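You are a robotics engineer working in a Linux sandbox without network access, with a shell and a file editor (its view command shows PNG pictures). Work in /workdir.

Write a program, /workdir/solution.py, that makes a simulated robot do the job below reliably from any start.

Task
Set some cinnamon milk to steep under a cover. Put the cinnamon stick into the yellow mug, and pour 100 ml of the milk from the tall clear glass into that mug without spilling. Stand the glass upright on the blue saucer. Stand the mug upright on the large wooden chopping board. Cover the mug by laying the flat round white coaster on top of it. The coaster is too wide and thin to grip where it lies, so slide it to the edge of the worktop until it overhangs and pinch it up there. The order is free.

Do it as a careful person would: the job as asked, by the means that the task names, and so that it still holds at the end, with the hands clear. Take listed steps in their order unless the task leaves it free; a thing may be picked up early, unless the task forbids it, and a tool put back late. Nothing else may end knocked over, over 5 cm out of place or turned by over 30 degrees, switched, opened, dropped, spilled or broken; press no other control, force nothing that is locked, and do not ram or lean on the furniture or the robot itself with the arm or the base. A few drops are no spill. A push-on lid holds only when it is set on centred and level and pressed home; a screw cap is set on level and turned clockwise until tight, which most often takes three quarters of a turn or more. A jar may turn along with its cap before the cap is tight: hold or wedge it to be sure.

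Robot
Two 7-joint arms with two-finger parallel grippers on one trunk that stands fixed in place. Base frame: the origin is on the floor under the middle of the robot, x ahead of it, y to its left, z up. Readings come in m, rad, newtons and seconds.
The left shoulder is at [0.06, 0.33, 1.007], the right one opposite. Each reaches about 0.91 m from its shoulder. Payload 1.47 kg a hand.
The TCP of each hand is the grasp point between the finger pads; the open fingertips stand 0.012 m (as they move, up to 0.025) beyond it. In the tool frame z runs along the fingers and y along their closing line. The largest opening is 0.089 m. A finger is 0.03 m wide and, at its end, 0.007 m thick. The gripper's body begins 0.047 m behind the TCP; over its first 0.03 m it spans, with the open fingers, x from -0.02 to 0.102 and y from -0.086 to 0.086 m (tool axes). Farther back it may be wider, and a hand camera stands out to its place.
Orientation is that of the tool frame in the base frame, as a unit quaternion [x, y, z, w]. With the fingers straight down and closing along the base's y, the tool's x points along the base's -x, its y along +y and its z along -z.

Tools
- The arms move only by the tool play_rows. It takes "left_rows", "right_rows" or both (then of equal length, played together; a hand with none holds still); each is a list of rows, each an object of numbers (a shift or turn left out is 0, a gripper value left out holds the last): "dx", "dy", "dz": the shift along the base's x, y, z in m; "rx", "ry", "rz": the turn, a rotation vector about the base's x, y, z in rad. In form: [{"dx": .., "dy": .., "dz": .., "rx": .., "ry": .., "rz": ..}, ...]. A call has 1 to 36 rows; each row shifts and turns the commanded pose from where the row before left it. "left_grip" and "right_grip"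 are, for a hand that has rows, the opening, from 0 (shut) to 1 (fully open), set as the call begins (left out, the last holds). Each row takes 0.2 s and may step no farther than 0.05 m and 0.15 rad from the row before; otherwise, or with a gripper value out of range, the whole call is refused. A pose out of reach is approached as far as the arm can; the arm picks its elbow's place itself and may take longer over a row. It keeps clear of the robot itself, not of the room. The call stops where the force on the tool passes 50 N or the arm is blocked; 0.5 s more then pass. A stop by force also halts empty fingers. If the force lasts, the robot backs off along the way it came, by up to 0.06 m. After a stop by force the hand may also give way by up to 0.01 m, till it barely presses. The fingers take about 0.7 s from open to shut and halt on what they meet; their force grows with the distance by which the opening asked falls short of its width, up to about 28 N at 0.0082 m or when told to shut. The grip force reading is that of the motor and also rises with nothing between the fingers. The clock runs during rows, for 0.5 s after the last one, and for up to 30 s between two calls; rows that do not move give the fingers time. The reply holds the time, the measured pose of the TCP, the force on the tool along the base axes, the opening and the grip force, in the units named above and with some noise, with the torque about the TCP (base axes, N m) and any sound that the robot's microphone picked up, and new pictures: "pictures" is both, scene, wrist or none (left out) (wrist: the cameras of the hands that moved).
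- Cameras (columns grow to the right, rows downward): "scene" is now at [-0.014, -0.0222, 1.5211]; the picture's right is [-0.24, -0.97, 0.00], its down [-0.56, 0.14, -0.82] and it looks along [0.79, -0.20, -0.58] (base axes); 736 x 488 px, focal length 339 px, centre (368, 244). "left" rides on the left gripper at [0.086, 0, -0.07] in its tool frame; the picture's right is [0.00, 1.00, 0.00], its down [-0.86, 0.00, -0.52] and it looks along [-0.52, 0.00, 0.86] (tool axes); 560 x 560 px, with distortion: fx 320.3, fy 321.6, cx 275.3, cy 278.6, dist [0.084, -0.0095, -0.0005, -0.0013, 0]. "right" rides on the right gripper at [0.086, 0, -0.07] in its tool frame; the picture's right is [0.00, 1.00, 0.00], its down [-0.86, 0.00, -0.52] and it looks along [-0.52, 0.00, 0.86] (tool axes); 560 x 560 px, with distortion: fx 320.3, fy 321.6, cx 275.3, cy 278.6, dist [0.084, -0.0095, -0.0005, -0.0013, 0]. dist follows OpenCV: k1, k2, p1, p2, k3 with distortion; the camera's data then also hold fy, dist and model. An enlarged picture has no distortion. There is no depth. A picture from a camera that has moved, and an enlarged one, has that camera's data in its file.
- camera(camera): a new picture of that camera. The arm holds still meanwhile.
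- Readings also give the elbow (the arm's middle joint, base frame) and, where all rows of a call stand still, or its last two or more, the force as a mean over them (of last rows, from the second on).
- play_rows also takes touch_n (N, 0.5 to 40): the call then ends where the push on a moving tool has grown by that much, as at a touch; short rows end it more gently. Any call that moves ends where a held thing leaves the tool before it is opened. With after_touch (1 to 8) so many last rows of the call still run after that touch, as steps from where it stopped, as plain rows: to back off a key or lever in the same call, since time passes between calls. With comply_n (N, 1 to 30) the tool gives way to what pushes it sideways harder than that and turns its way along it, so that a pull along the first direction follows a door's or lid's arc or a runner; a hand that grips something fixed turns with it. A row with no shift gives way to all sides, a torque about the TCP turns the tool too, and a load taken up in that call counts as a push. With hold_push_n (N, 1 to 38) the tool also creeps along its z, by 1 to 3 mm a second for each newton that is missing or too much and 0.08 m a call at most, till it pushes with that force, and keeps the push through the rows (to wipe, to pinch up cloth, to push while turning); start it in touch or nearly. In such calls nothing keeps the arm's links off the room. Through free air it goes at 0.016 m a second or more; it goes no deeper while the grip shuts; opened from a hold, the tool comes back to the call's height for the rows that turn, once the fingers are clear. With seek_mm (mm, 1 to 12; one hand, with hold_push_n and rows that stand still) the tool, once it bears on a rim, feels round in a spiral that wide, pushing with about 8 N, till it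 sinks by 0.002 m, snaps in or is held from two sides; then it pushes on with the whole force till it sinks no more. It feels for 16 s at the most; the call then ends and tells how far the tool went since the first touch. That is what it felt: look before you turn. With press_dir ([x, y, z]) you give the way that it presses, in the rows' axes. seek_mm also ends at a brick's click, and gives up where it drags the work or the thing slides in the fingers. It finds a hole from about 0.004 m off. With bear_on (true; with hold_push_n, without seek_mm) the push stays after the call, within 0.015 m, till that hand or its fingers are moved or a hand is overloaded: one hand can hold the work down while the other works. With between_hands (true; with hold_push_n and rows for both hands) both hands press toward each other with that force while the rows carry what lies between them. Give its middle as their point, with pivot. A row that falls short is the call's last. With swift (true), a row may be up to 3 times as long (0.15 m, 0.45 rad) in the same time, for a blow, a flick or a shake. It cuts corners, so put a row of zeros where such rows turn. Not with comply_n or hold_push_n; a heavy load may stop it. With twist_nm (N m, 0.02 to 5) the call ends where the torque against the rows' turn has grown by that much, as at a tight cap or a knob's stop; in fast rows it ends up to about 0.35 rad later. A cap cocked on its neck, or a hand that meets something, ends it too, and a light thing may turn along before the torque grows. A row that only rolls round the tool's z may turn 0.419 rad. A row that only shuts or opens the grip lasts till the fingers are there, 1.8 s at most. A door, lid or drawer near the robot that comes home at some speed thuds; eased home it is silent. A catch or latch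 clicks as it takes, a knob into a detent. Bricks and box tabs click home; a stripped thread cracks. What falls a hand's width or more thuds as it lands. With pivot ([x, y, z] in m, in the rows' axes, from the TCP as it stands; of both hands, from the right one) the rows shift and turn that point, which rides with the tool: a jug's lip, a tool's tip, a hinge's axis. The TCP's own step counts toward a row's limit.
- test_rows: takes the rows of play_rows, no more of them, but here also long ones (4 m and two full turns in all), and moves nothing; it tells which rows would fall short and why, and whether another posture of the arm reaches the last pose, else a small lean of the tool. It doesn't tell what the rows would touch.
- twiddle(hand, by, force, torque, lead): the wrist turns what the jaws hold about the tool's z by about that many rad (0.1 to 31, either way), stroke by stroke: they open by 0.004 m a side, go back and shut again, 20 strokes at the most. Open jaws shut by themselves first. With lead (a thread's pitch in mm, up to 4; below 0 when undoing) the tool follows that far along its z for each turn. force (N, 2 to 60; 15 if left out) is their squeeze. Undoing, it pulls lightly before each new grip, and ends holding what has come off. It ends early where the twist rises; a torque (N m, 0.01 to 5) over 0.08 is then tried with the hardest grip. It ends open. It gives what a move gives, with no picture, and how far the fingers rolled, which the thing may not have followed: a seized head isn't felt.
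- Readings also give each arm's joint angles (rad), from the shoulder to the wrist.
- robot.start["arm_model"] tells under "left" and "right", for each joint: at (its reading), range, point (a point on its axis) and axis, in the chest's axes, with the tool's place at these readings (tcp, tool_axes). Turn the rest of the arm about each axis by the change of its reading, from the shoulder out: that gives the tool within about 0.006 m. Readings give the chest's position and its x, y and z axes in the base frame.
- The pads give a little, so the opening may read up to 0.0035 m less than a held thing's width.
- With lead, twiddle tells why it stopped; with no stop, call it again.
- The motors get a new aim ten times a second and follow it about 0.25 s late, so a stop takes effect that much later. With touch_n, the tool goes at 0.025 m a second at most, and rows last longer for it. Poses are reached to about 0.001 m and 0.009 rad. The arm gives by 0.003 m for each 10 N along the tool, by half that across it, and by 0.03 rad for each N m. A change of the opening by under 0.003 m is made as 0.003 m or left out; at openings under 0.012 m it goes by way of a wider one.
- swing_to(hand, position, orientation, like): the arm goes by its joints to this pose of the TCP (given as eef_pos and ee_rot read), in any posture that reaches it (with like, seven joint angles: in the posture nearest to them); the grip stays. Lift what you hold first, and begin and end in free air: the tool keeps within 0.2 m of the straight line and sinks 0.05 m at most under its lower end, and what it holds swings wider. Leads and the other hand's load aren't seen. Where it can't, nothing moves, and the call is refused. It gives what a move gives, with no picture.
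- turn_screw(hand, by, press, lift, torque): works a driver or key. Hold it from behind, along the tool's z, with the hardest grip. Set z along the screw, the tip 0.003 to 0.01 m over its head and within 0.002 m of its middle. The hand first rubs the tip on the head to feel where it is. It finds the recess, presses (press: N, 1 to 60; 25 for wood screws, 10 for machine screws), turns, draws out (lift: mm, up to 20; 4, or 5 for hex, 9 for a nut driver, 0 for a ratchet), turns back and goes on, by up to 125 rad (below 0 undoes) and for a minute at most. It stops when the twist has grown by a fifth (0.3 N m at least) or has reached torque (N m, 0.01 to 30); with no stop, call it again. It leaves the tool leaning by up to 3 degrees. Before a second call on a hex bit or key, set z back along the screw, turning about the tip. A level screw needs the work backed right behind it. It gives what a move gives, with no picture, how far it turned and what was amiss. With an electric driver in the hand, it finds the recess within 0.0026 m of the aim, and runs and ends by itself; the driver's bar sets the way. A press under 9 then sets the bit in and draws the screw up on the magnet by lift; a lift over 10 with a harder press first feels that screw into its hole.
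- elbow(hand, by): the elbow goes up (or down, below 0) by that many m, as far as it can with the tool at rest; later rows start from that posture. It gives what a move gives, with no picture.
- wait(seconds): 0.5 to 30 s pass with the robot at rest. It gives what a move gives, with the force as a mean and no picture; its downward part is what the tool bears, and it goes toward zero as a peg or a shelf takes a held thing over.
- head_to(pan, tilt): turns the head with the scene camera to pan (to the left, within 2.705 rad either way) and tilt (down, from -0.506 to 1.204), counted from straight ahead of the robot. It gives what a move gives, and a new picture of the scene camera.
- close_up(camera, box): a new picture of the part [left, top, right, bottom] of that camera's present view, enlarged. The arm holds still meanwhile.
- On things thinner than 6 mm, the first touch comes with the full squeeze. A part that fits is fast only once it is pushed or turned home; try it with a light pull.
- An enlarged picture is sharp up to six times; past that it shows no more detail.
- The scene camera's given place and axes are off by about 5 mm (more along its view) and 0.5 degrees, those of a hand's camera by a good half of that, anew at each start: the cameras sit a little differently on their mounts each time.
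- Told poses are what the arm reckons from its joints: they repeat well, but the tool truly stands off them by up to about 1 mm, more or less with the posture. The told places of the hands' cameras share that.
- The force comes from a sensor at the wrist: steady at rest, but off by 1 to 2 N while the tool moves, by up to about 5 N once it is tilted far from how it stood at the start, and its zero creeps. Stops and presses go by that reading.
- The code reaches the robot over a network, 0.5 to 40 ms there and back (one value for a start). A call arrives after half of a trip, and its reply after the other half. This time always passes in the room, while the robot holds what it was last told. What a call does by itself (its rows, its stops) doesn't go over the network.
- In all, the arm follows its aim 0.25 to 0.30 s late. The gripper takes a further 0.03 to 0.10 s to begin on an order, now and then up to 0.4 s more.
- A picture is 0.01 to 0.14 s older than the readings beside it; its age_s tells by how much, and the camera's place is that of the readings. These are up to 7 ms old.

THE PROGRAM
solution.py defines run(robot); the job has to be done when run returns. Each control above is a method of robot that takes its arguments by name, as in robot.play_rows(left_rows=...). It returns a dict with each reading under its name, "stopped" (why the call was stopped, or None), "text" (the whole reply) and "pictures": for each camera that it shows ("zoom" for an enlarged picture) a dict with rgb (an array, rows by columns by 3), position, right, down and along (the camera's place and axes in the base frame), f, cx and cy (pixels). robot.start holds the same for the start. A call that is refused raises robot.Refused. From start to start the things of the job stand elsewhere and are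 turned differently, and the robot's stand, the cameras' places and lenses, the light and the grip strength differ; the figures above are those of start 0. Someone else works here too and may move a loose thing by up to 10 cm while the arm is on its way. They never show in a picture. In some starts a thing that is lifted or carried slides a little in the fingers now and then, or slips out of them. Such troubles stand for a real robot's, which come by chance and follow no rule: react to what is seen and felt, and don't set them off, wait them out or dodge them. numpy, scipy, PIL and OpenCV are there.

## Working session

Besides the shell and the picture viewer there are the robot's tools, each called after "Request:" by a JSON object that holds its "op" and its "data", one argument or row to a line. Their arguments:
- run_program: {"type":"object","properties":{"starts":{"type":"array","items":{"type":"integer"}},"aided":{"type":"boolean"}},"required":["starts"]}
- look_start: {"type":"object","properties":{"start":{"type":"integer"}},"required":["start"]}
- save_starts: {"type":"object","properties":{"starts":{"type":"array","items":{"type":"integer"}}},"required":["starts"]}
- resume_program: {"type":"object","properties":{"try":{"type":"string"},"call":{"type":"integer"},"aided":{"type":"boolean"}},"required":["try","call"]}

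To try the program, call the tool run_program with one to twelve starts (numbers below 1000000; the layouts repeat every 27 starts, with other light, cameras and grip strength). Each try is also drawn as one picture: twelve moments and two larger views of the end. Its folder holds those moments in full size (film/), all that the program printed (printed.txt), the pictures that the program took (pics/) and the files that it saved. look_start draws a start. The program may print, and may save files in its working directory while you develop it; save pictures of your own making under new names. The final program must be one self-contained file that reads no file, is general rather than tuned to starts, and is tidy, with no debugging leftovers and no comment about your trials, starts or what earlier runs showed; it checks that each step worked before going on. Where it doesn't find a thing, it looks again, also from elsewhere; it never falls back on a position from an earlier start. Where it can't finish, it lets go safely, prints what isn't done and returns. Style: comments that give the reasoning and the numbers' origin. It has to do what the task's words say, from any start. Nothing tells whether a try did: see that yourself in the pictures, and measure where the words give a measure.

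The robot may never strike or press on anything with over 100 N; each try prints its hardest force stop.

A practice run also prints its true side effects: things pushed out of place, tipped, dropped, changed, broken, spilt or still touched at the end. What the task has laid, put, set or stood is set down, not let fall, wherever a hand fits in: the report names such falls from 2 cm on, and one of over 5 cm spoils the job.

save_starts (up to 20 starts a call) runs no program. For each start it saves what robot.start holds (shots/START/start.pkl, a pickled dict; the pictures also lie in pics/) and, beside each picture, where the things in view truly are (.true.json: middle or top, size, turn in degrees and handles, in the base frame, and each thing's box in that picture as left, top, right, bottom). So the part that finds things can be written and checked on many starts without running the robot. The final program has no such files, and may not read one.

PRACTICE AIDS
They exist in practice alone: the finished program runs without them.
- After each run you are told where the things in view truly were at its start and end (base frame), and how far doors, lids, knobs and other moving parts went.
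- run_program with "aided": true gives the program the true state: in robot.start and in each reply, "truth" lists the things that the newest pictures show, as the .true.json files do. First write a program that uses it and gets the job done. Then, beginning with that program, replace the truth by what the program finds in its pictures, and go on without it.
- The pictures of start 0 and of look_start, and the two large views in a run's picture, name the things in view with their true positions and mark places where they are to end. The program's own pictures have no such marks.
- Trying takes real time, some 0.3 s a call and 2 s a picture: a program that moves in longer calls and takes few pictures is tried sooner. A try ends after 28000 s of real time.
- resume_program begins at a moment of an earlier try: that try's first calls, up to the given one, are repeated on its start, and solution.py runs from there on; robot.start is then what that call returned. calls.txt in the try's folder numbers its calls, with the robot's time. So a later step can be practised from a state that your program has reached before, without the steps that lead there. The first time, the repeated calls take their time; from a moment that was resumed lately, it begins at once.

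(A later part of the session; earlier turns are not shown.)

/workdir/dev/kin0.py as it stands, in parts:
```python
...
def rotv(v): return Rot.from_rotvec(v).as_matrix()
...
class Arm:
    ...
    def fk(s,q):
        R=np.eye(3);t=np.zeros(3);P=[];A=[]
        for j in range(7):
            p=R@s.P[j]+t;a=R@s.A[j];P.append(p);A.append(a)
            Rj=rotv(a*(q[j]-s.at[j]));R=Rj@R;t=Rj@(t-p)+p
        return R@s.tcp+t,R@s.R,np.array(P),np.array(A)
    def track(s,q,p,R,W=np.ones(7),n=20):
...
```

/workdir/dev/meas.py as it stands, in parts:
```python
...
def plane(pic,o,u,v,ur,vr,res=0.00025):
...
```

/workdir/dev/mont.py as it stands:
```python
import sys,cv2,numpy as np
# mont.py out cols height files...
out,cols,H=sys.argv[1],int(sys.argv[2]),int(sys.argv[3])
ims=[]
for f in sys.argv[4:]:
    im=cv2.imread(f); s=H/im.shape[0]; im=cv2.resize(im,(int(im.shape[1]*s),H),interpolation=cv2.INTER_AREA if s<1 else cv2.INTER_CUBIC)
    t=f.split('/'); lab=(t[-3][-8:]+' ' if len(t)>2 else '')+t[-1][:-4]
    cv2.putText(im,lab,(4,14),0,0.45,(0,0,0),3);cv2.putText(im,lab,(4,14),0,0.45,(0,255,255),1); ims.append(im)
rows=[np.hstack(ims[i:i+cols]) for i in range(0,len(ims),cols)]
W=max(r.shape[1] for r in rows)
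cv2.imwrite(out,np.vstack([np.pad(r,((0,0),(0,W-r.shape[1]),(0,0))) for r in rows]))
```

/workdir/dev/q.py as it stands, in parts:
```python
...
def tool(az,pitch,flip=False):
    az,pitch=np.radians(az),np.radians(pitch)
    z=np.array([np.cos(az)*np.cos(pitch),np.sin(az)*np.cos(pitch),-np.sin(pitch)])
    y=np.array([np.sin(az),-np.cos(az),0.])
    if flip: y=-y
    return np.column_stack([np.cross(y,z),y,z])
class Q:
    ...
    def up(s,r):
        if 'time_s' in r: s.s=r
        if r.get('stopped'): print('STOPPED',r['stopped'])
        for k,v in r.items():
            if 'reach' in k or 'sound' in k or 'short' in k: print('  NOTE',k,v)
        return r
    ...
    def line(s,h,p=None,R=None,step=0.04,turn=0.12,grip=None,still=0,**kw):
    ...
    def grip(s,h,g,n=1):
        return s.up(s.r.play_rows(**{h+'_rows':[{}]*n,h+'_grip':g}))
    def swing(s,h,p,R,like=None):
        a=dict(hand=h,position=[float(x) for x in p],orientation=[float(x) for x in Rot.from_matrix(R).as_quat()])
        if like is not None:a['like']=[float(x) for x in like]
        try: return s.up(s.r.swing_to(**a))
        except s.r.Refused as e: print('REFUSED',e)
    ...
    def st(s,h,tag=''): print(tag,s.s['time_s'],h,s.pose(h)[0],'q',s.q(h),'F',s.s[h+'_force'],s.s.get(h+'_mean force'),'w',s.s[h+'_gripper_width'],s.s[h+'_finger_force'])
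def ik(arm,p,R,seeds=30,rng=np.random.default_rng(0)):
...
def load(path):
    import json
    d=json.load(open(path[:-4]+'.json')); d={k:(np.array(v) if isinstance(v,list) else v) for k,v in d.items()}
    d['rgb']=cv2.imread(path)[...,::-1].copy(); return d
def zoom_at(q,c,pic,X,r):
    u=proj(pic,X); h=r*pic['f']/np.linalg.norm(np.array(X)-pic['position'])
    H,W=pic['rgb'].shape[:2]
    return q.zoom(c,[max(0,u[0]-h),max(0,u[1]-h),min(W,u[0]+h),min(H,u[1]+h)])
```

Request:
{"op": "run_program", "data": {
  "starts": [0]
}}

```text
start 0: the program ran to its end; ended at 36 s after 30 calls; force stops 0; side effects: none; picture: runs/007_start0/film.png
truly, at the start (base frame, m): cinnamon stick middle [0.726, -0.132, 0.915], turned 39.0 degrees; yellow mug middle [0.73, -0.339, 0.956], turned 99.0 degrees; tall glass middle [0.78, 0.113, 0.98], turned 17.0 degrees; saucer middle [0.555, 0.144, 0.919], turned -108.0 degrees; large chopping board top [0.715, -0.585, 0.928], turned 0.0 degrees; coaster middle [0.536, -0.153, 0.913], turned 73.0 degrees
truly, at the end (base frame, m): cinnamon stick middle [0.726, -0.132, 0.915], turned 39.0 degrees; yellow mug middle [0.73, -0.339, 0.956], turned 99.0 degrees; tall glass middle [0.78, 0.113, 0.98], turned 17.0 degrees; saucer middle [0.555, 0.144, 0.919], turned -108.0 degrees; coaster middle [0.536, -0.153, 0.913], turned 73.0 degrees; large chopping board middle [0.715, -0.585, 0.919], turned 0.0 degrees
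 3.7 left [0.2495 0.7002 1.1498] q [-1.129 -0.468  0.016  2.079  0.03   1.182 -0.073] F [-0.1, 0.1, 0.1] None w 0.0888 0.1
 7.7 right [ 0.2502 -0.7002  1.1501] q [-1.182 -0.464  0.056  2.073  0.056  1.189 -0.091] F [0.5, 0.1, 0.0] None w 0.0888 0.1
 12.2 left [0.7001 0.3298 1.2002] q [ 1.101  0.908 -1.756  2.066 -0.559 -0.979  1.374] F [0.0, 0.2, 0.1] None w 0.0888 0.0
 15.4 right [ 0.5999 -0.1994  1.1146] q [ 0.283  0.438 -0.651  1.735  1.63   1.976 -2.124] F [-0.2, 0.0, 0.5] None w 0.0888 0.1
```

```bash
cd /workdir/dev; cat > m2.py <<'E'
from meas import *
import pickle
o=pickle.load(open('../runs/007_start0/grip.pkl','rb'))
ims=[]
for i in (0,6,2,3,4,5):
    pic,P,R,qq,w=o[i]
    ims.append(plane(pic,P,[1,0,0],[0,0,1],(-.20,.04),(-.10,.12),res=0.0004)); print(w,pic['position'],P)
cv2.imwrite('../v/a.png',np.vstack([np.hstack(ims[:3]),np.hstack(ims[3:])]))
E
python3 m2.py
```

```text
0.0888 [ 0.5985 -0.2689  1.2008] [0.7001 0.3299 1.2002]
0.008 [ 0.5986 -0.2687  1.2008] [0.7001 0.3304 1.2004]
0.0888 [ 0.5986 -0.2688  1.2008] [0.6998 0.3301 1.2   ]
0.0608 [ 0.5986 -0.2688  1.2008] [0.6998 0.3301 1.1999]
0.0248 [ 0.5986 -0.2688  1.2008] [0.6998 0.3301 1.1999]
0.008 [ 0.5986 -0.2688  1.2008] [0.6998 0.3301 1.1999]
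```

View /workdir/v/a.png

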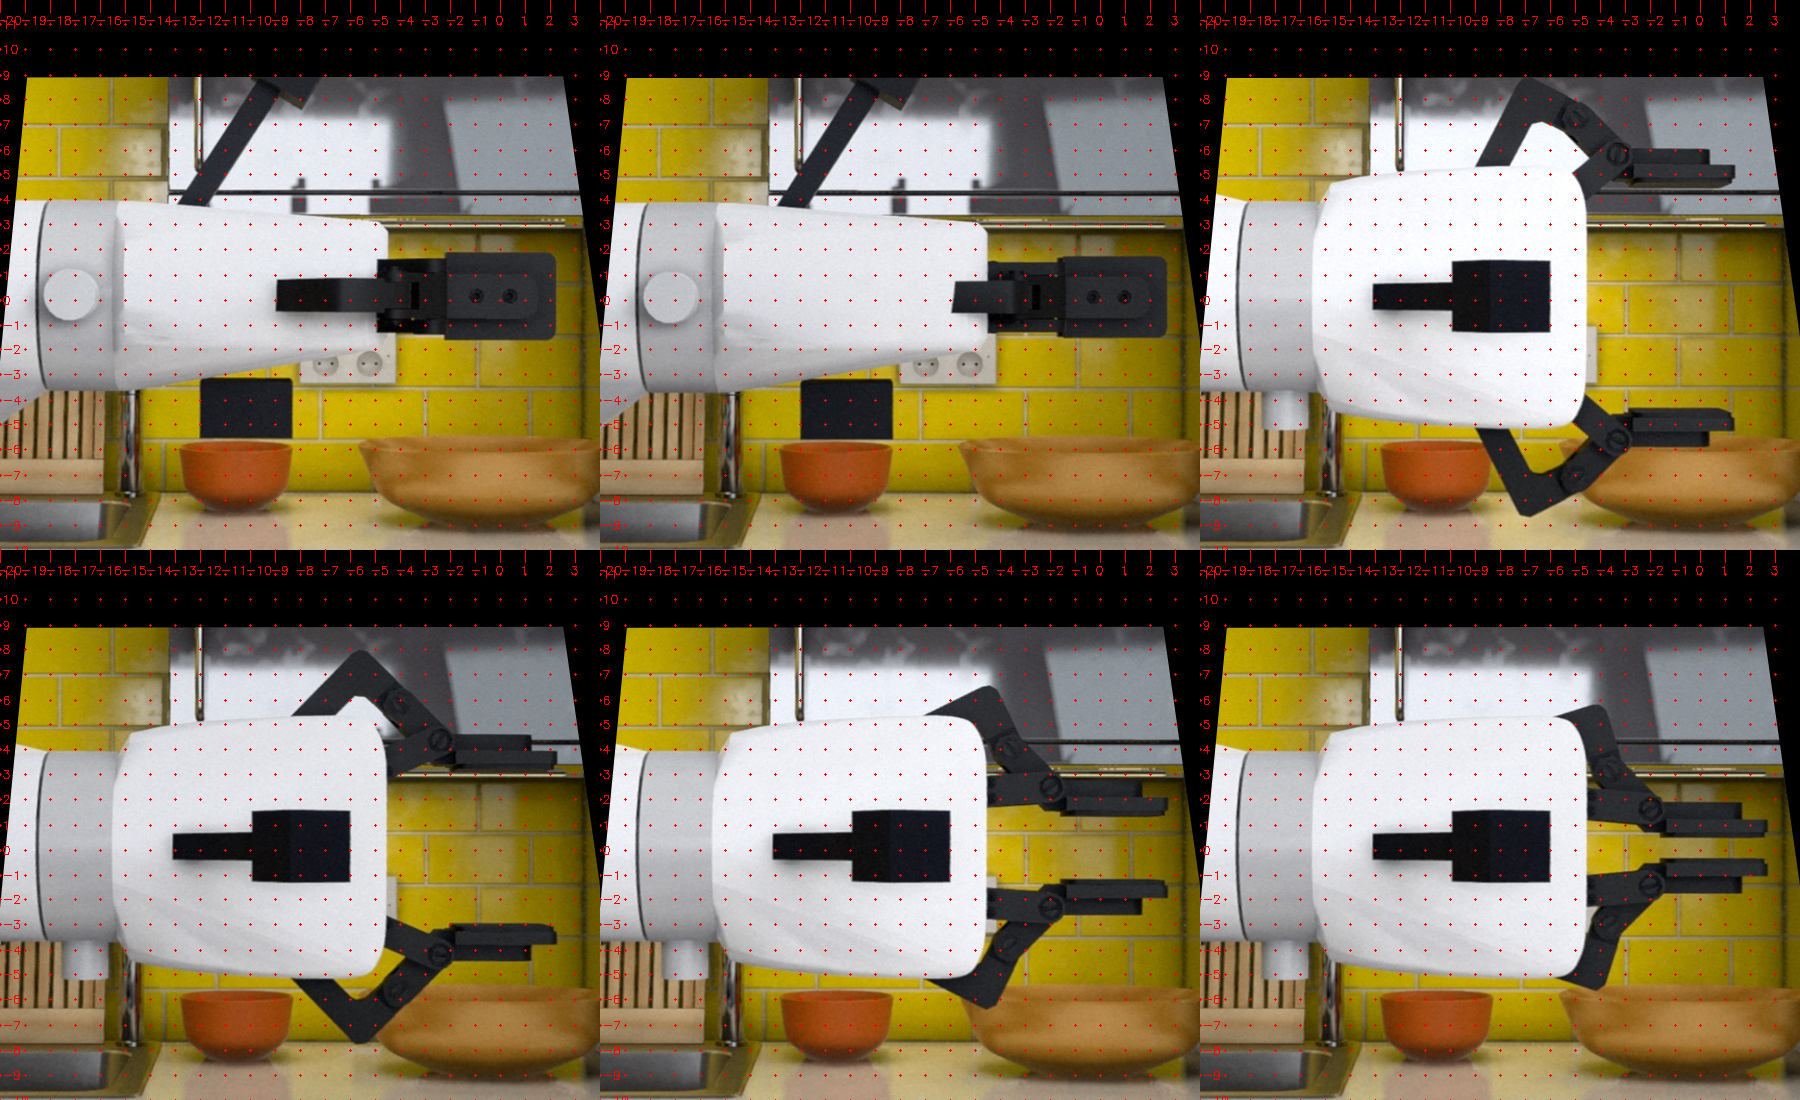

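```bash
cd /workdir/dev; cat > ../solution.py <<'E'
import sys,time; sys.path.insert(0,'/workdir/dev')
from q import *
def run(robot):
    np.set_printoptions(precision=2,suppress=True,linewidth=170)
    q=Q(robot)
    L=Arm(robot.start,'left');Rr=Arm(robot.start,'right')
    park=np.array([-1.1,-0.47,0,2.08,0,1.18,0])
    def sw(h,qq):
        A=L if h=='left' else Rr
        p,R,_,_=A.fk(np.array(qq,float)); t=time.time(); t0=q.s['time_s']
        r=q.swing(h,p,R,qq)
        e=np.abs(q.q(h)-qq).max()
        print('%s'%('ok ' if e<0.15 else 'BAD'),h[0],np.array(qq),p,'->',q.q(h) if e>0.15 else round(e,3),'%.1f s real %.1f'%(q.s['time_s']-t0,time.time()-t))
    sw('left',park);sw('right',park)
    for q6 in (0.3,0,-0.3,-0.5,-0.72,-0.9):
        sw('left',[0,0.11,0,2.0,0,q6,0] if q6>-0.4 else [0,0.11,0,2.18,0,q6,0]); sw('left',park)
    rng=np.random.default_rng(1)
    n=0
    while n<25:
        p=np.array([rng.uniform(.45,.75),rng.uniform(-.1,.6),rng.uniform(1.13,1.2)])
        R=tool(rng.uniform(-60,60),rng.uniform(0,70))@rotv([0,0,rng.choice([0,0,1.57,-1.57])])
        sol=[s for s in ik(L,p,R,8,rng) if s[1][3][2]>1.12 and s[1][4][2]>1.05]
        if not sol: continue
        n+=1
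        sol.sort(key=lambda s:np.abs(s[0][[0,2,4,6]]).sum())
        sw('left',sol[0][0])
        if n%2: sw('left',park)
E
```

```text
(no output)
```

Request:
{"op": "run_program", "data": {
  "starts": [0]
}}

```text
start 0: the program ran to its end; ended at 173 s after 52 calls; force stops 0; side effects: none; picture: runs/008_start0/film.png
truly, at the start (base frame, m): cinnamon stick middle [0.726, -0.132, 0.915], turned 39.0 degrees; yellow mug middle [0.73, -0.339, 0.956], turned 99.0 degrees; tall glass middle [0.78, 0.113, 0.98], turned 17.0 degrees; saucer middle [0.555, 0.144, 0.919], turned -108.0 degrees; large chopping board top [0.715, -0.585, 0.928], turned 0.0 degrees; coaster middle [0.536, -0.153, 0.913], turned 73.0 degrees
truly, at the end (base frame, m): cinnamon stick middle [0.726, -0.132, 0.915], turned 39.0 degrees; yellow mug middle [0.73, -0.339, 0.956], turned 99.0 degrees; tall glass middle [0.78, 0.113, 0.98], turned 17.0 degrees; saucer middle [0.555, 0.144, 0.919], turned -108.0 degrees; large chopping board top [0.715, -0.585, 0.928], turned 0.0 degrees; coaster middle [0.536, -0.153, 0.913], turned 73.0 degrees
truly, parts that move: island top drawer slides from 0 (shut) to 430 (open) mm: 0 at the start, 0 to 0 on the way, 0 at the end
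0.81  0.79 -0.5 ] [0.58 0.23 1.19] -> 0.01 3.4 s real 2.7
ok  l [ 0.55 -0.23 -0.19  1.78 -0.53  1.45  2.86] [0.51 0.29 1.18] -> 0.079 4.5 s real 3.8
ok  l [-1.1  -0.47  0.    2.08  0.    1.18  0.  ] [0.25 0.7  1.15] -> 0.032 4.0 s real 2.9
ok  l [ 1.04 -1.09 -1.07  2.58 -0.1   0.08 -0.82] [0.54 0.34 1.15] -> 0.032 3.1 s real 2.7
ok  l [ 1.7  -1.1  -1.24  2.   -0.8   0.73 -0.26] [0.63 0.25 1.13] -> 0.044 1.6 s real 1.3
ok  l [-1.1  -0.47  0.    2.08  0.    1.18  0.  ] [0.25 0.7  1.15] -> 0.037 4.6 s real 3.2
ok  l [ 0.4   0.31 -0.05  1.11 -0.36  1.51  2.61] [0.64 0.2  1.19] -> 0.06 3.7 s real 2.7
ok  l [-0.29 -0.03  0.01  1.74  0.81  1.19  0.17] [0.61 0.34 1.17] -> 0.08 3.5 s real 2.5
ok  l [-1.1  -0.47  0.    2.08  0.    1.18  0.  ] [0.25 0.7  1.15] -> 0.032 2.5 s real 1.9
ok  l [ 1.81  0.86 -1.95  1.59 -3.   -1.15 -0.73] [0.45 0.23 1.17] -> 0.046 5.4 s real 3.1
ok  l [-0.2  -0.5   0.59  2.25  0.04  0.62  0.35] [0.52 0.13 1.14] -> 0.021 6.1 s real 4.0
ok  l [-1.1  -0.47  0.    2.08  0.    1.18  0.  ] [0.25 0.7  1.15] -> 0.035 2.5 s real 1.5
BAD l [ 0.23  0.04  0.11  1.62 -0.1   1.13  0.28] [0.6  0.16 1.14] -> [ 0.07  0.04  0.27  1.62 -0.11  1.13  0.28] 3.1 s real 2.1
ok  l [-0.55 -0.48  0.48  2.19  0.25  0.76 -0.05] [0.55 0.32 1.15] -> 0.009 1.5 s real 1.1
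ok  l [-1.1  -0.47  0.    2.08  0.    1.18  0.  ] [0.25 0.7  1.15] -> 0.037 1.4 s real 1.0
ok  l [ 0.67  0.39 -0.55  1.26  0.28  0.99 -0.15] [0.72 0.15 1.16] -> 0.035 2.7 s real 2.0
ok  l [ 0.8   0.71 -1.39  1.07  0.61  1.45  1.86] [0.7  0.35 1.17] -> 0.047 3.9 s real 2.7
ok  l [-1.1  -0.47  0.    2.08  0.    1.18  0.  ] [0.25 0.7  1.15] -> 0.037 2.8 s real 1.9
ok  l [-0.29  0.58 -0.3   1.08  1.11  1.49 -0.03] [0.73 0.45 1.13] -> 0.037 2.9 s real 2.0
ok  l [ 0.22  0.08 -0.37  1.47  0.41  1.43 -1.17] [0.6  0.31 1.17] -> 0.072 2.9 s real 2.3
ok  l [-1.1  -0.47  0.    2.08  0.    1.18  0.  ] [0.25 0.7  1.15] -> 0.032 2.2 s real 1.6
BAD l [-0.27  0.03 -0.37  1.85  1.35  0.83 -1.65] [0.63 0.6  1.17] -> [-0.46  0.03 -0.18  1.84  1.34  0.82 -1.64] 2.8 s real 1.8
ok  l [-0.66 -0.65  0.49  2.88  0.03 -0.5   1.85] [0.5  0.41 1.13] -> 0.078 4.6 s real 3.1
ok  l [-1.1  -0.47  0.    2.08  0.    1.18  0.  ] [0.25 0.7  1.15] -> 0.032 2.9 s real 1.7
ok  l [ 1.69  0.72 -1.37  1.67  0.32  0.23  0.43] [ 0.67 -0.05  1.17] -> 0.007 4.1 s real 2.5
ok  l [-0.06  0.25  0.76  1.72 -1.87  0.86  0.33] [0.69 0.03 1.19] -> 0.041 3.9 s real 2.9
ok  l [-1.1  -0.47  0.    2.08  0.    1.18  0.  ] [0.25 0.7  1.15] -> 0.03 2.9 s real 2.1
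```

```bash
cd /workdir; head -28 runs/008_start0/printed.txt
```

```text
ok  l [-1.1  -0.47  0.    2.08  0.    1.18  0.  ] [0.25 0.7  1.15] -> 0.044 3.6 s real 1.8
ok  r [-1.1  -0.47  0.    2.08  0.    1.18  0.  ] [ 0.25 -0.7   1.15] -> 0.037 3.7 s real 2.1
ok  l [0.   0.11 0.   2.   0.   0.3  0.  ] [0.7  0.33 1.05] -> 0.007 2.0 s real 1.5
ok  l [-1.1  -0.47  0.    2.08  0.    1.18  0.  ] [0.25 0.7  1.15] -> 0.032 2.7 s real 1.3
ok  l [0.   0.11 0.   2.   0.   0.   0.  ] [0.73 0.33 1.12] -> 0.017 2.9 s real 1.3
ok  l [-1.1  -0.47  0.    2.08  0.    1.18  0.  ] [0.25 0.7  1.15] -> 0.034 2.9 s real 1.6
ok  l [ 0.    0.11  0.    2.    0.   -0.3   0.  ] [0.74 0.33 1.2 ] -> 0.037 3.2 s real 1.5
ok  l [-1.1  -0.47  0.    2.08  0.    1.18  0.  ] [0.25 0.7  1.15] -> 0.041 3.2 s real 1.7
ok  l [ 0.    0.11  0.    2.18  0.   -0.5   0.  ] [0.71 0.33 1.15] -> 0.138 3.4 s real 2.0
ok  l [-1.1  -0.47  0.    2.08  0.    1.18  0.  ] [0.25 0.7  1.15] -> 0.039 3.5 s real 2.1
BAD l [ 0.    0.11  0.    2.18  0.   -0.72  0.  ] [0.7  0.33 1.2 ] -> [ 1.11  0.88 -1.74  2.07 -0.55 -0.97  1.34] 4.6 s real 2.6
ok  l [-1.1  -0.47  0.    2.08  0.    1.18  0.  ] [0.25 0.7  1.15] -> 0.037 4.4 s real 2.9
BAD l [ 0.    0.11  0.    2.18  0.   -0.9   0.  ] [0.68 0.33 1.24] -> [ 0.98 -0.21 -0.92  2.   -3.06  0.5   2.9 ] 4.1 s real 2.7
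ok  l [-1.1  -0.47  0.    2.08  0.    1.18  0.  ] [0.25 0.7  1.15] -> 0.032 4.5 s real 3.5
ok  l [ 0.67  0.32 -0.81  1.71  1.99 -0.68  0.1 ] [0.6  0.57 1.14] -> 0.064 3.9 s real 2.8
ok  l [-1.1  -0.47  0.    2.08  0.    1.18  0.  ] [0.25 0.7  1.15] -> 0.039 3.1 s real 2.5
ok  l [ 0.07 -0.16 -0.34  2.05  1.5   0.68 -1.77] [0.64 0.4  1.19] -> 0.024 2.8 s real 2.1
ok  l [-0.05  0.04 -0.23  2.1  -1.53 -1.05  1.06] [0.56 0.21 1.16] -> 0.1 4.3 s real 3.2
ok  l [-1.1  -0.47  0.    2.08  0.    1.18  0.  ] [0.25 0.7  1.15] -> 0.035 3.6 s real 2.6
ok  l [-0.71 -0.28  0.22  2.17 -0.3   0.44  0.47] [0.54 0.6  1.15] -> 0.012 1.6 s real 1.4
ok  l [ 0.42  0.17  0.56  1.49 -0.91  1.32  1.44] [ 0.54 -0.03  1.18] -> 0.011 2.1 s real 1.3
ok  l [-1.1  -0.47  0.    2.08  0.    1.18  0.  ] [0.25 0.7  1.15] -> 0.037 3.3 s real 1.7
ok  l [-1.99 -0.76  2.22  0.97  0.09  0.97  0.7 ] [ 0.7  -0.06  1.16] -> 0.019 3.3 s real 2.6
ok  l [ 0.44 -0.14 -0.18  2.05  1.19  0.33  0.23] [0.64 0.17 1.18] -> 0.03 3.7 s real 2.4
ok  l [-1.1  -0.47  0.    2.08  0.    1.18  0.  ] [0.25 0.7  1.15] -> 0.041 3.2 s real 2.6
ok  l [ 0.53 -0.33 -0.16  2.08 -0.81  0.79 -0.5 ] [0.58 0.23 1.19] -> 0.01 3.4 s real 2.7
ok  l [ 0.55 -0.23 -0.19  1.78 -0.53  1.45  2.86] [0.51 0.29 1.18] -> 0.079 4.5 s real 3.8
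ok  l [-1.1  -0.47  0.    2.08  0.    1.18  0.  ] [0.25 0.7  1.15] -> 0.032 4.0 s real 2.9
```

```bash
cd /workdir/dev; cat > ../solution.py <<'E'
import sys,time; sys.path.insert(0,'/workdir/dev')
from q import *
def run(robot):
    q=Q(robot)
    L=Arm(robot.start,'left');Rr=Arm(robot.start,'right')
    def sw(h,p,R,seed):
        A=L if h=='left' else Rr
        qq=A.track(np.array(seed,float),np.array(p),R); q.swing(h,p,R,qq); q.st(h)
    park=np.array([-1.1,-0.47,0,2.08,0,1.18,0])
    def w(tag,s=2):
        r=q.up(robot.wait(seconds=s)); print(tag,r['time_s'],r['left_mean force'],r['left_ft_torque'],r['left_gripper_width'],r['left_finger_force'],'right',r['right_mean force'])
    g=np.array([0.712,0.396,0.91]); m=np.array([0.7302,0.1366,0.91])
    R=tool(0,20); P=g+[-0.004,0,0.085]
    sw('right',[0.42,0.10,1.10],tool(15,20,True),[0.9,0,0,2,0,0,2.5])
    sw('left',P+[-0.10,0,0.10],R,[0,0,0,2.2,0,-0.2,0])
    q.line('left',P+[-0.09,0,0.0],R,still=2); q.pic('left')
    w('empty');w('empty');w('empty',4)
    q.line('left',P,R,step=0.02,still=2);w('around')
    q.grip('left',0.0);w('shut')
    q.line('left',P+[0,0,0.02],step=0.01);w('lifted');w('lifted');w('lifted',4);q.pic('left')
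    # lip
    d=np.array([0,-1.,0]); lipoff=g+[0,0,0.14]+0.032*d-P
    def at(th,h,inn):
        T=rotv(np.cross([0,0,1],d)*np.radians(th)); lip=m+[0,0,0.092+h]-d*(0.041-inn)
        return lip-T@lipoff,T@R
    q.line('left',*at(0,0.07,-0.02),step=0.02); w('near')
    q.line('left',*at(25,0.055,0.005),step=0.02,turn=0.08)
    q.line('left',*at(50,0.032,0.025),step=0.02,turn=0.08); w('50');q.st('left')
    p=q.pic('right')
    for th in range(54,82,2):
        h=0.008+0.028*np.tan(np.radians(90-th))
        q.line('left',*at(th,h,0.025),step=0.01,turn=0.02)
        if th in(60,66,70,76): zoom_at(q,'right',p,m+[0,0.03,0.09],0.09)
        w(str(th),0.5);w(str(th),1.5);w(str(th),1.5)
        if th in(60,70,80): q.pic('left')
    zoom_at(q,'right',p,m+[0,0.03,0.09],0.09)
    q.line('left',*at(50,0.032,0.025),step=0.02,turn=0.08); w('50')
    q.line('left',*at(25,0.055,0.005),step=0.02,turn=0.08)
    q.line('left',*at(0,0.07,-0.02),step=0.02,turn=0.08); w('near');w('near',4);q.pic('left')
    q.line('left',P+[0,0,0.02],R,step=0.02);w('lifted');w('lifted',4)
    r=q.line('left',P+[0,0,-0.005],step=0.003,touch_n=2); print(r['text'][-300:]);q.st('left')
    q.grip('left',1);q.line('left',P+[-0.09,0,0.0],R,still=2); q.pic('left');w('empty',4)
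E
```

```text
(no output)
```

Request:
{"op": "run_program", "data": {
  "starts": [1]
}}

```text
start 1: the program ran to its end; ended at 174 s after 101 calls; force stops 0; side effects: spilled 110 ml or g; something was spilt; picture: runs/009_start1/film.png
truly, at the start (base frame, m): cinnamon stick middle [0.564, 0.344, 0.915], turned 24.0 degrees; yellow mug middle [0.732, 0.154, 0.956], turned 84.0 degrees; tall glass middle [0.712, 0.396, 0.98], turned 106.0 degrees; saucer middle [0.544, 0.568, 0.919], turned -177.0 degrees; large chopping board top [0.715, -0.085, 0.928], turned 0.0 degrees; coaster middle [0.59, 0.194, 0.913], turned -78.0 degrees
truly, at the end (base frame, m): cinnamon stick middle [0.564, 0.344, 0.915], turned 24.0 degrees; yellow mug middle [0.732, 0.142, 0.956], turned 83.0 degrees; tall glass middle [0.712, 0.397, 0.98], turned 108.0 degrees; saucer middle [0.544, 0.568, 0.919], turned -177.0 degrees; large chopping board top [0.715, -0.085, 0.928], turned 0.0 degrees; coaster middle [0.59, 0.194, 0.913], turned -78.0 degrees; large chopping board middle [0.715, -0.085, 0.919], turned 0.0 degrees
truly, parts that move: island top drawer slides from 0 (shut) to 430 (open) mm: 0 at the start, 0 to 0 on the way, 0 at the end
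 0.32, -0.07] 0.0591 25.0 right [0.4, -0.26, -0.47]
72 111.7 [-0.15, 0.65, -1.25] [-0.27, 0.3, -0.09] 0.0591 24.7 right [0.43, -0.22, -0.5]
72 113.7 [-0.15, 0.66, -1.18] [-0.26, 0.29, -0.09] 0.0591 24.6 right [0.43, -0.19, -0.5]
72 115.7 [-0.14, 0.65, -1.14] [-0.26, 0.3, -0.08] 0.0591 24.9 right [0.45, -0.21, -0.55]
74 117.7 [0.02, 0.68, -1.24] [-0.23, 0.28, -0.07] 0.0591 25.3 right [0.51, -0.23, -0.59]
74 119.7 [0.0, 0.68, -1.19] [-0.24, 0.28, -0.08] 0.0591 24.5 right [0.5, -0.24, -0.61]
74 121.8 [0.05, 0.71, -1.17] [-0.23, 0.28, -0.09] 0.0591 24.7 right [0.51, -0.26, -0.57]
76 123.8 [-0.01, 0.86, -1.0] [-0.25, 0.29, -0.11] 0.0591 25.1 right [0.5, -0.3, -0.55]
76 125.8 [0.03, 0.89, -0.92] [-0.25, 0.3, -0.11] 0.0591 25.3 right [0.55, -0.29, -0.54]
76 127.8 [0.07, 0.9, -0.9] [-0.24, 0.29, -0.11] 0.0591 24.9 right [0.56, -0.3, -0.57]
78 129.8 [0.07, 0.82, -0.87] [-0.24, 0.28, -0.1] 0.0591 25.1 right [0.53, -0.29, -0.56]
78 131.9 [0.09, 0.79, -0.84] [-0.24, 0.29, -0.08] 0.0591 24.4 right [0.53, -0.27, -0.56]
78 133.9 [0.1, 0.81, -0.84] [-0.23, 0.28, -0.1] 0.0591 24.9 right [0.54, -0.27, -0.57]
80 135.9 [0.17, 0.84, -0.7] [-0.22, 0.29, -0.11] 0.0591 24.5 right [0.58, -0.23, -0.56]
80 137.9 [0.2, 0.84, -0.64] [-0.21, 0.29, -0.09] 0.0591 24.8 right [0.58, -0.24, -0.57]
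80 139.9 [0.19, 0.85, -0.62] [-0.23, 0.31, -0.11] 0.0591 24.7 right [0.58, -0.26, -0.56]
50 144.7 [0.26, 0.75, 1.5] [-0.24, 0.34, -0.04] 0.0591 25.4 right [0.58, -0.25, -0.54]
near 151.5 [0.22, -0.72, 0.96] [0.02, 0.37, 0.1] 0.0591 24.7 right [0.64, -0.3, -0.57]
near 156.1 [0.3, -0.72, 1.27] [0.02, 0.36, 0.11] 0.0591 24.9 right [0.64, -0.27, -0.57]
lifted 161.0 [0.6, -1.84, 6.28] [-0.17, 0.31, 0.15] 0.0591 24.7 right [0.65, -0.26, -0.45]
lifted 165.5 [0.53, -1.73, 6.27] [-0.17, 0.3, 0.14] 0.0591 25.0 right [0.7, -0.26, -0.45]
STOPPED stopped in row 2 (left hand): the force on the tool changed by as much as was asked; the commanded pose now lies on the row's line, as far along as the tool got
85]
chest position: [-0.0001, 0.0002, 1.0069]
chest axes: [[1.0, 0.0, 0.0], [0.0, 1.0, 0.0], [0.0, 0.0, 1.0]]
head pan, tilt: [0.38, 0.848]
stopped in row 2 (left hand): the force on the tool changed by as much as was asked; the commanded pose now lies on the row's line, as far along as the tool got
 166.5 left [0.7073 0.397  1.0163] q [-1.164  1.148  1.635  2.108  0.714 -0.906 -1.634] F [0.5, -1.0, 3.8] None w 0.0591 24.8
empty 173.8 [0.16, -0.8, 2.24] [0.05, 0.33, 0.13] 0.0888 0.1 right [0.72, -0.19, -0.38]
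```

```bash
cd /workdir; head -48 runs/009_start1/printed.txt | cut -c1-200; P=runs/009_start1/pics; ls $P/*.png | xargs -n1 basename | tr '\n' ' '; python3 dev/mont.py v/a.png 4 400 $(ls $P/*.png | grep -v 000_)
```

```text
 5.7 right [0.42   0.0995 1.1003] q [ 0.524  0.353  0.929  1.939  1.429 -1.199  2.051] F [0.0, 0.0, -0.1] None w 0.0888 0.0
 9.7 left [0.6073 0.3959 1.0947] q [-0.035 -0.143 -0.269  2.506 -0.588 -0.497  0.389] F [0.0, -1.1, 2.1] None w 0.0888 0.0
empty 13.9 [-0.2, -1.02, 2.2] [0.06, 0.31, 0.16] 0.0888 0.0 right [0.08, -0.1, -0.14]
empty 16.4 [-0.18, -1.05, 2.18] [0.07, 0.29, 0.17] 0.0888 0.1 right [0.1, -0.1, -0.12]
empty 20.9 [-0.17, -1.09, 2.2] [0.07, 0.31, 0.17] 0.0888 0.1 right [0.15, -0.08, -0.13]
around 25.4 [-0.23, -1.19, 2.15] [0.05, 0.3, 0.17] 0.0888 0.1 right [0.25, -0.14, -0.16]
shut 29.7 [-0.32, -1.22, 2.21] [0.05, 0.29, 0.16] 0.0579 24.8 right [0.23, -0.12, -0.15]
lifted 33.8 [0.33, -0.29, 4.82] [0.0, 0.17, 0.17] 0.0591 24.8 right [0.3, -0.12, -0.15]
lifted 36.3 [0.28, -0.32, 4.81] [0.0, 0.19, 0.18] 0.0591 25.1 right [0.3, -0.13, -0.14]
lifted 40.8 [0.19, -0.32, 4.83] [-0.01, 0.17, 0.17] 0.0591 25.5 right [0.32, -0.1, -0.18]
near 45.9 [-1.18, 2.24, 5.77] [0.1, 0.35, 0.14] 0.0591 24.8 right [0.29, -0.12, -0.15]
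50 54.3 [-0.48, 1.12, -0.14] [-0.23, 0.33, 0.0] 0.0591 24.7 right [0.27, -0.27, -0.17]
 54.3 left [0.7265 0.2146 1.0248] q [-0.201  0.831  0.948  1.752  0.833 -1.251 -1.936] F [-0.4, 1.3, -0.1] [-0.48, 1.12, -0.14] w 0.0591 24.7
54 56.8 [0.03, 0.26, -1.45] [-0.25, 0.33, -0.02] 0.0591 24.5 right [0.31, -0.25, -0.28]
54 58.8 [0.17, 0.16, -1.65] [-0.26, 0.35, 0.0] 0.0591 24.5 right [0.33, -0.23, -0.3]
54 60.8 [0.18, 0.16, -1.64] [-0.25, 0.34, 0.0] 0.0591 24.7 right [0.33, -0.23, -0.35]
56 62.8 [0.24, 0.1, -1.65] [-0.24, 0.34, 0.0] 0.0591 24.6 right [0.36, -0.27, -0.39]
56 64.8 [0.21, 0.13, -1.64] [-0.25, 0.35, 0.01] 0.0591 25.0 right [0.35, -0.3, -0.37]
56 66.8 [0.21, 0.14, -1.66] [-0.25, 0.35, -0.01] 0.0591 25.3 right [0.36, -0.33, -0.34]
58 68.8 [0.19, 0.31, -1.75] [-0.26, 0.32, -0.01] 0.0591 24.9 right [0.3, -0.37, -0.31]
58 70.9 [0.17, 0.31, -1.75] [-0.26, 0.32, -0.02] 0.0591 24.6 right [0.3, -0.39, -0.31]
58 72.9 [0.17, 0.33, -1.8] [-0.25, 0.31, -0.02] 0.0591 25.2 right [0.29, -0.4, -0.33]
60 74.9 [0.2, 0.3, -1.64] [-0.27, 0.34, -0.03] 0.0591 25.1 right [0.31, -0.38, -0.34]
60 77.0 [0.19, 0.3, -1.65] [-0.27, 0.34, -0.02] 0.0591 25.0 right [0.33, -0.38, -0.33]
60 79.0 [0.17, 0.31, -1.65] [-0.27, 0.34, -0.02] 0.0591 24.7 right [0.34, -0.34, -0.31]
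62 81.0 [0.04, 0.4, -1.77] [-0.27, 0.32, -0.04] 0.0591 24.9 right [0.37, -0.34, -0.32]
62 83.0 [0.03, 0.4, -1.76] [-0.27, 0.32, -0.05] 0.0591 25.0 right [0.37, -0.33, -0.34]
62 85.1 [0.05, 0.42, -1.76] [-0.27, 0.31, -0.06] 0.0591 24.7 right [0.38, -0.31, -0.34]
64 87.1 [0.03, 0.49, -1.77] [-0.27, 0.31, -0.06] 0.0591 24.5 right [0.39, -0.24, -0.4]
64 89.1 [0.01, 0.5, -1.75] [-0.27, 0.31, -0.05] 0.0591 24.9 right [0.4, -0.23, -0.42]
64 91.1 [0.01, 0.5, -1.76] [-0.27, 0.31, -0.05] 0.0591 25.1 right [0.41, -0.26, -0.45]
66 93.2 [-0.1, 0.24, -1.62] [-0.27, 0.32, -0.02] 0.0591 24.9 right [0.43, -0.33, -0.49]
66 95.2 [-0.1, 0.28, -1.6] [-0.27, 0.3, -0.03] 0.0591 25.2 right [0.44, -0.34, -0.5]
66 97.2 [-0.08, 0.28, -1.54] [-0.27, 0.32, -0.02] 0.0591 25.4 right [0.45, -0.35, -0.48]
68 99.5 [0.03, 0.67, -1.45] [-0.28, 0.32, -0.08] 0.0591 24.6 right [0.49, -0.28, -0.48]
68 101.5 [0.02, 0.64, -1.44] [-0.28, 0.32, -0.08] 0.0591 24.5 right [0.48, -0.27, -0.48]
68 103.5 [0.04, 0.63, -1.4] [-0.28, 0.32, -0.06] 0.0591 24.5 right [0.48, -0.28, -0.44]
70 105.6 [-0.05, 0.57, -1.29] [-0.28, 0.33, -0.08] 0.0591 24.8 right [0.42, -0.26, -0.45]
70 107.6 [-0.08, 0.58, -1.18] [-0.27, 0.33, -0.07] 0.0591 25.1 right [0.41, -0.29, -0.47]
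70 109.6 [-0.08, 0.59, -1.13] [-0.27, 0.32, -0.07] 0.0591 25.0 right [0.4, -0.26, -0.47]
72 111.7 [-0.15, 0.65, -1.25] [-0.27, 0.3, -0.09] 0.0591 24.7 right [0.43, -0.22, -0.5]
72 113.7 [-0.15, 0.66, -1.18] [-0.26, 0.29, -0.09] 0.0591 24.6 right [0.43, -0.19, -0.5]
72 115.7 [-0.14, 0.65, -1.14] [-0.26, 0.3, -0.08] 0.0591 24.9 right [0.45, -0.21, -0.55]
74 117.7 [0.02, 0.68, -1.24] [-0.23, 0.28, -0.07] 0.0591 25.3 right [0.51, -0.23, -0.59]
74 119.7 [0.0, 0.68, -1.19] [-0.24, 0.28, -0.08] 0.0591 24.5 right [0.5, -0.24, -0.61]
74 121.8 [0.05, 0.71, -1.17] [-0.23, 0.28, -0.09] 0.0591 24.7 right [0.51, -0.26, -0.57]
76 123.8 [-0.01, 0.86, -1.0] [-0.25, 0.29, -0.11] 0.0591 25.1 right [0.5, -0.3, -0.55]
76 125.8 [0.03, 0.89, -0.92] [-0.25, 0.3, -0.11] 0.0591 25.3 right [0.55, -0.29, -0.54]
000_left.png 000_right.png 000_scene.png 006_left.png 022_left.png 031_right.png 048_zoom.png 053_left.png 065_zoom.png 076_zoom.png 081_left.png 093_zoom.png 107_left.png 108_zoom.png 117_left.png 125_left.png 
```

View /workdir/v/a.png

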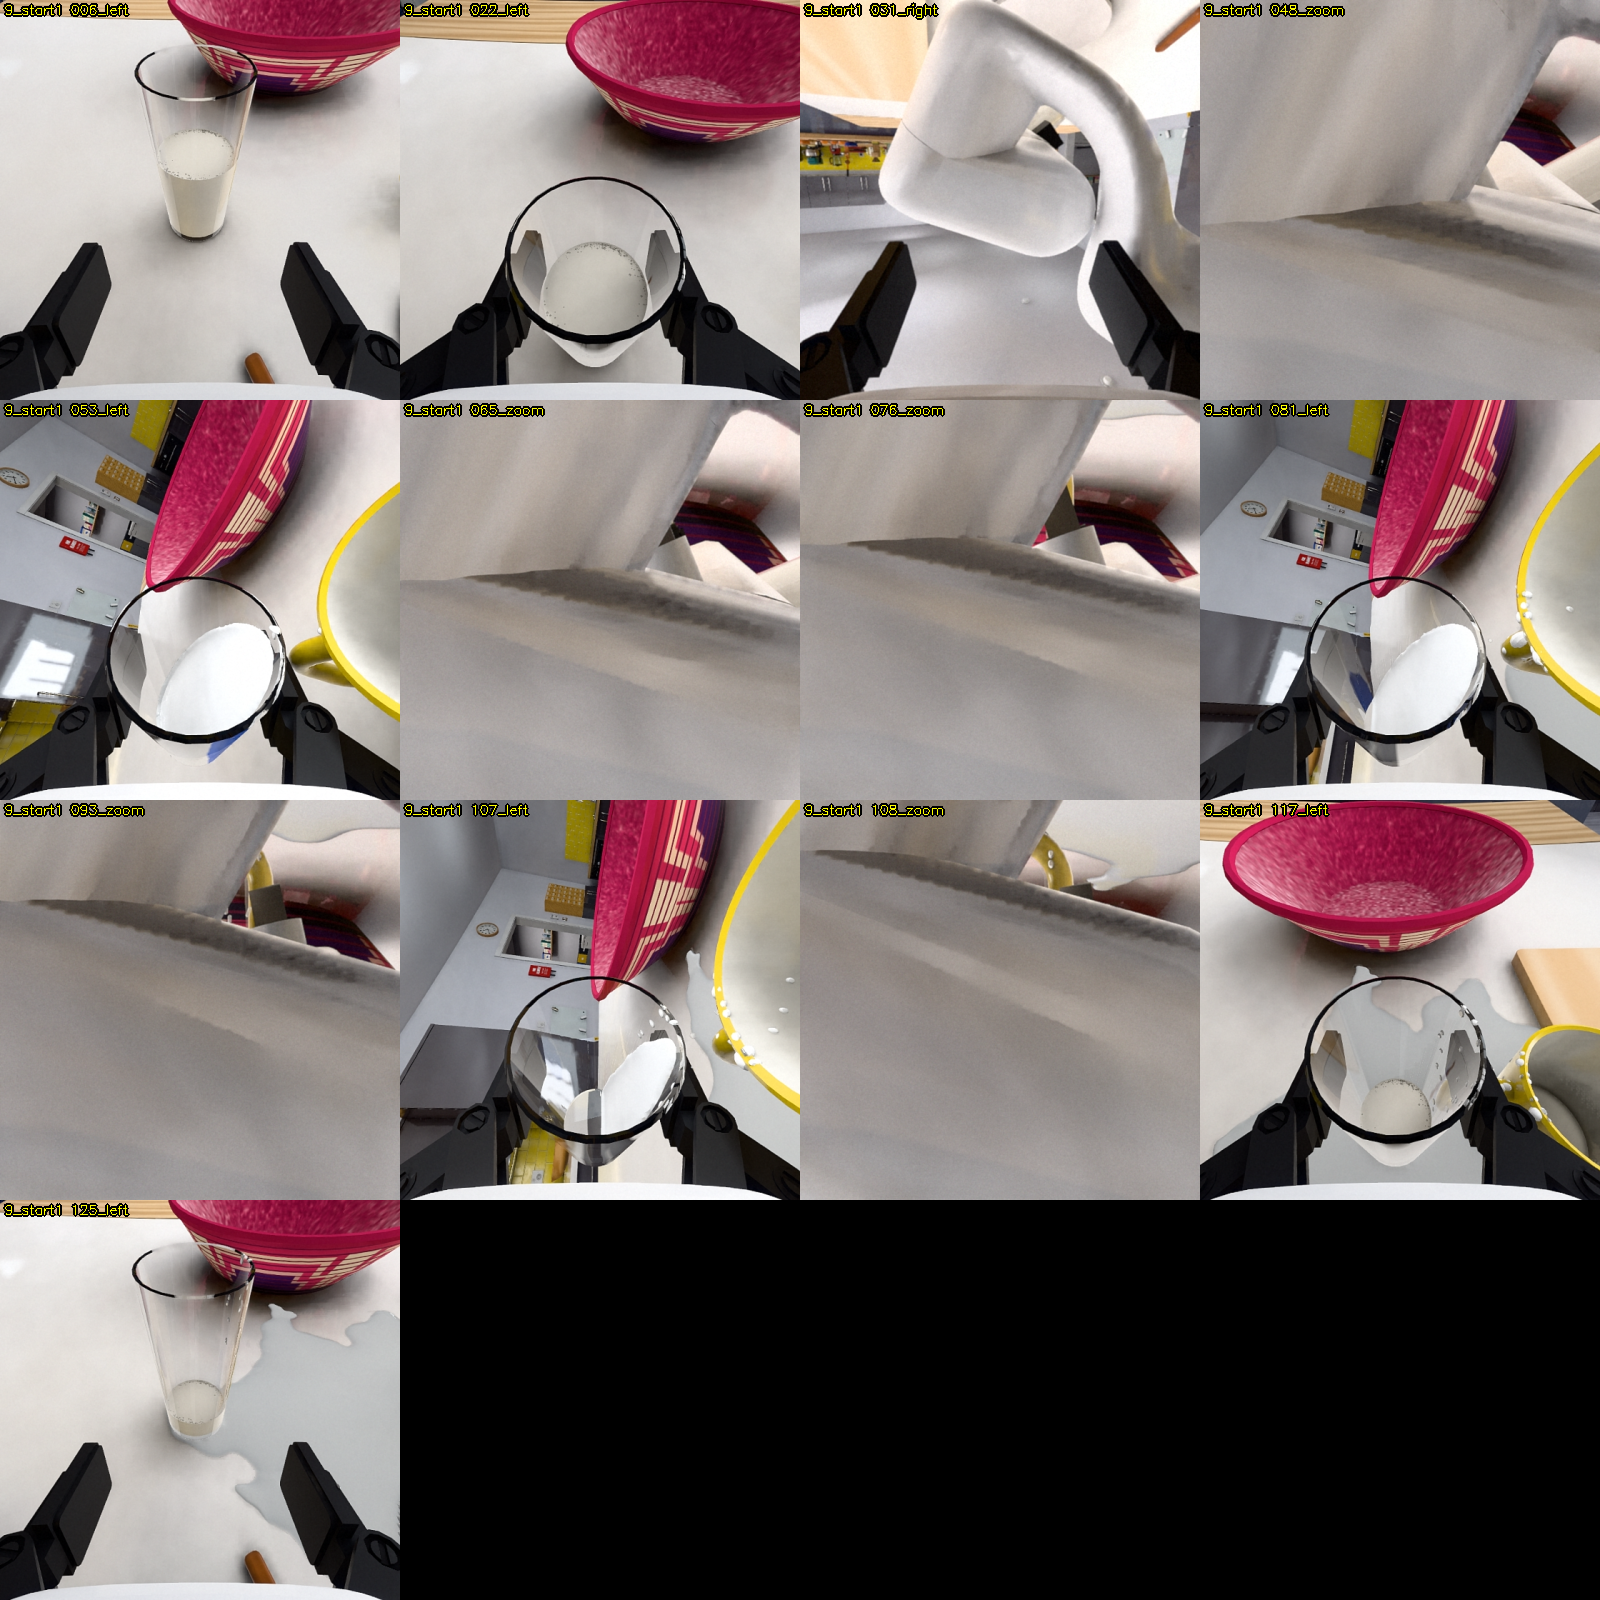

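```bash
cd /workdir; ls runs/009_start1/film; F=runs/009_start1/film; python3 dev/mont.py v/a.png 3 420 $(ls $F/*.png | sed -n '3,5p;8p;11,12p')
```

```text
00_0s.png
01_11s.png
02_30s.png
03_43s.png
04_54s.png
05_73s.png
06_85s.png
07_104s.png
08_116s.png
09_130s.png
10_156s.png
11_174s.png
```

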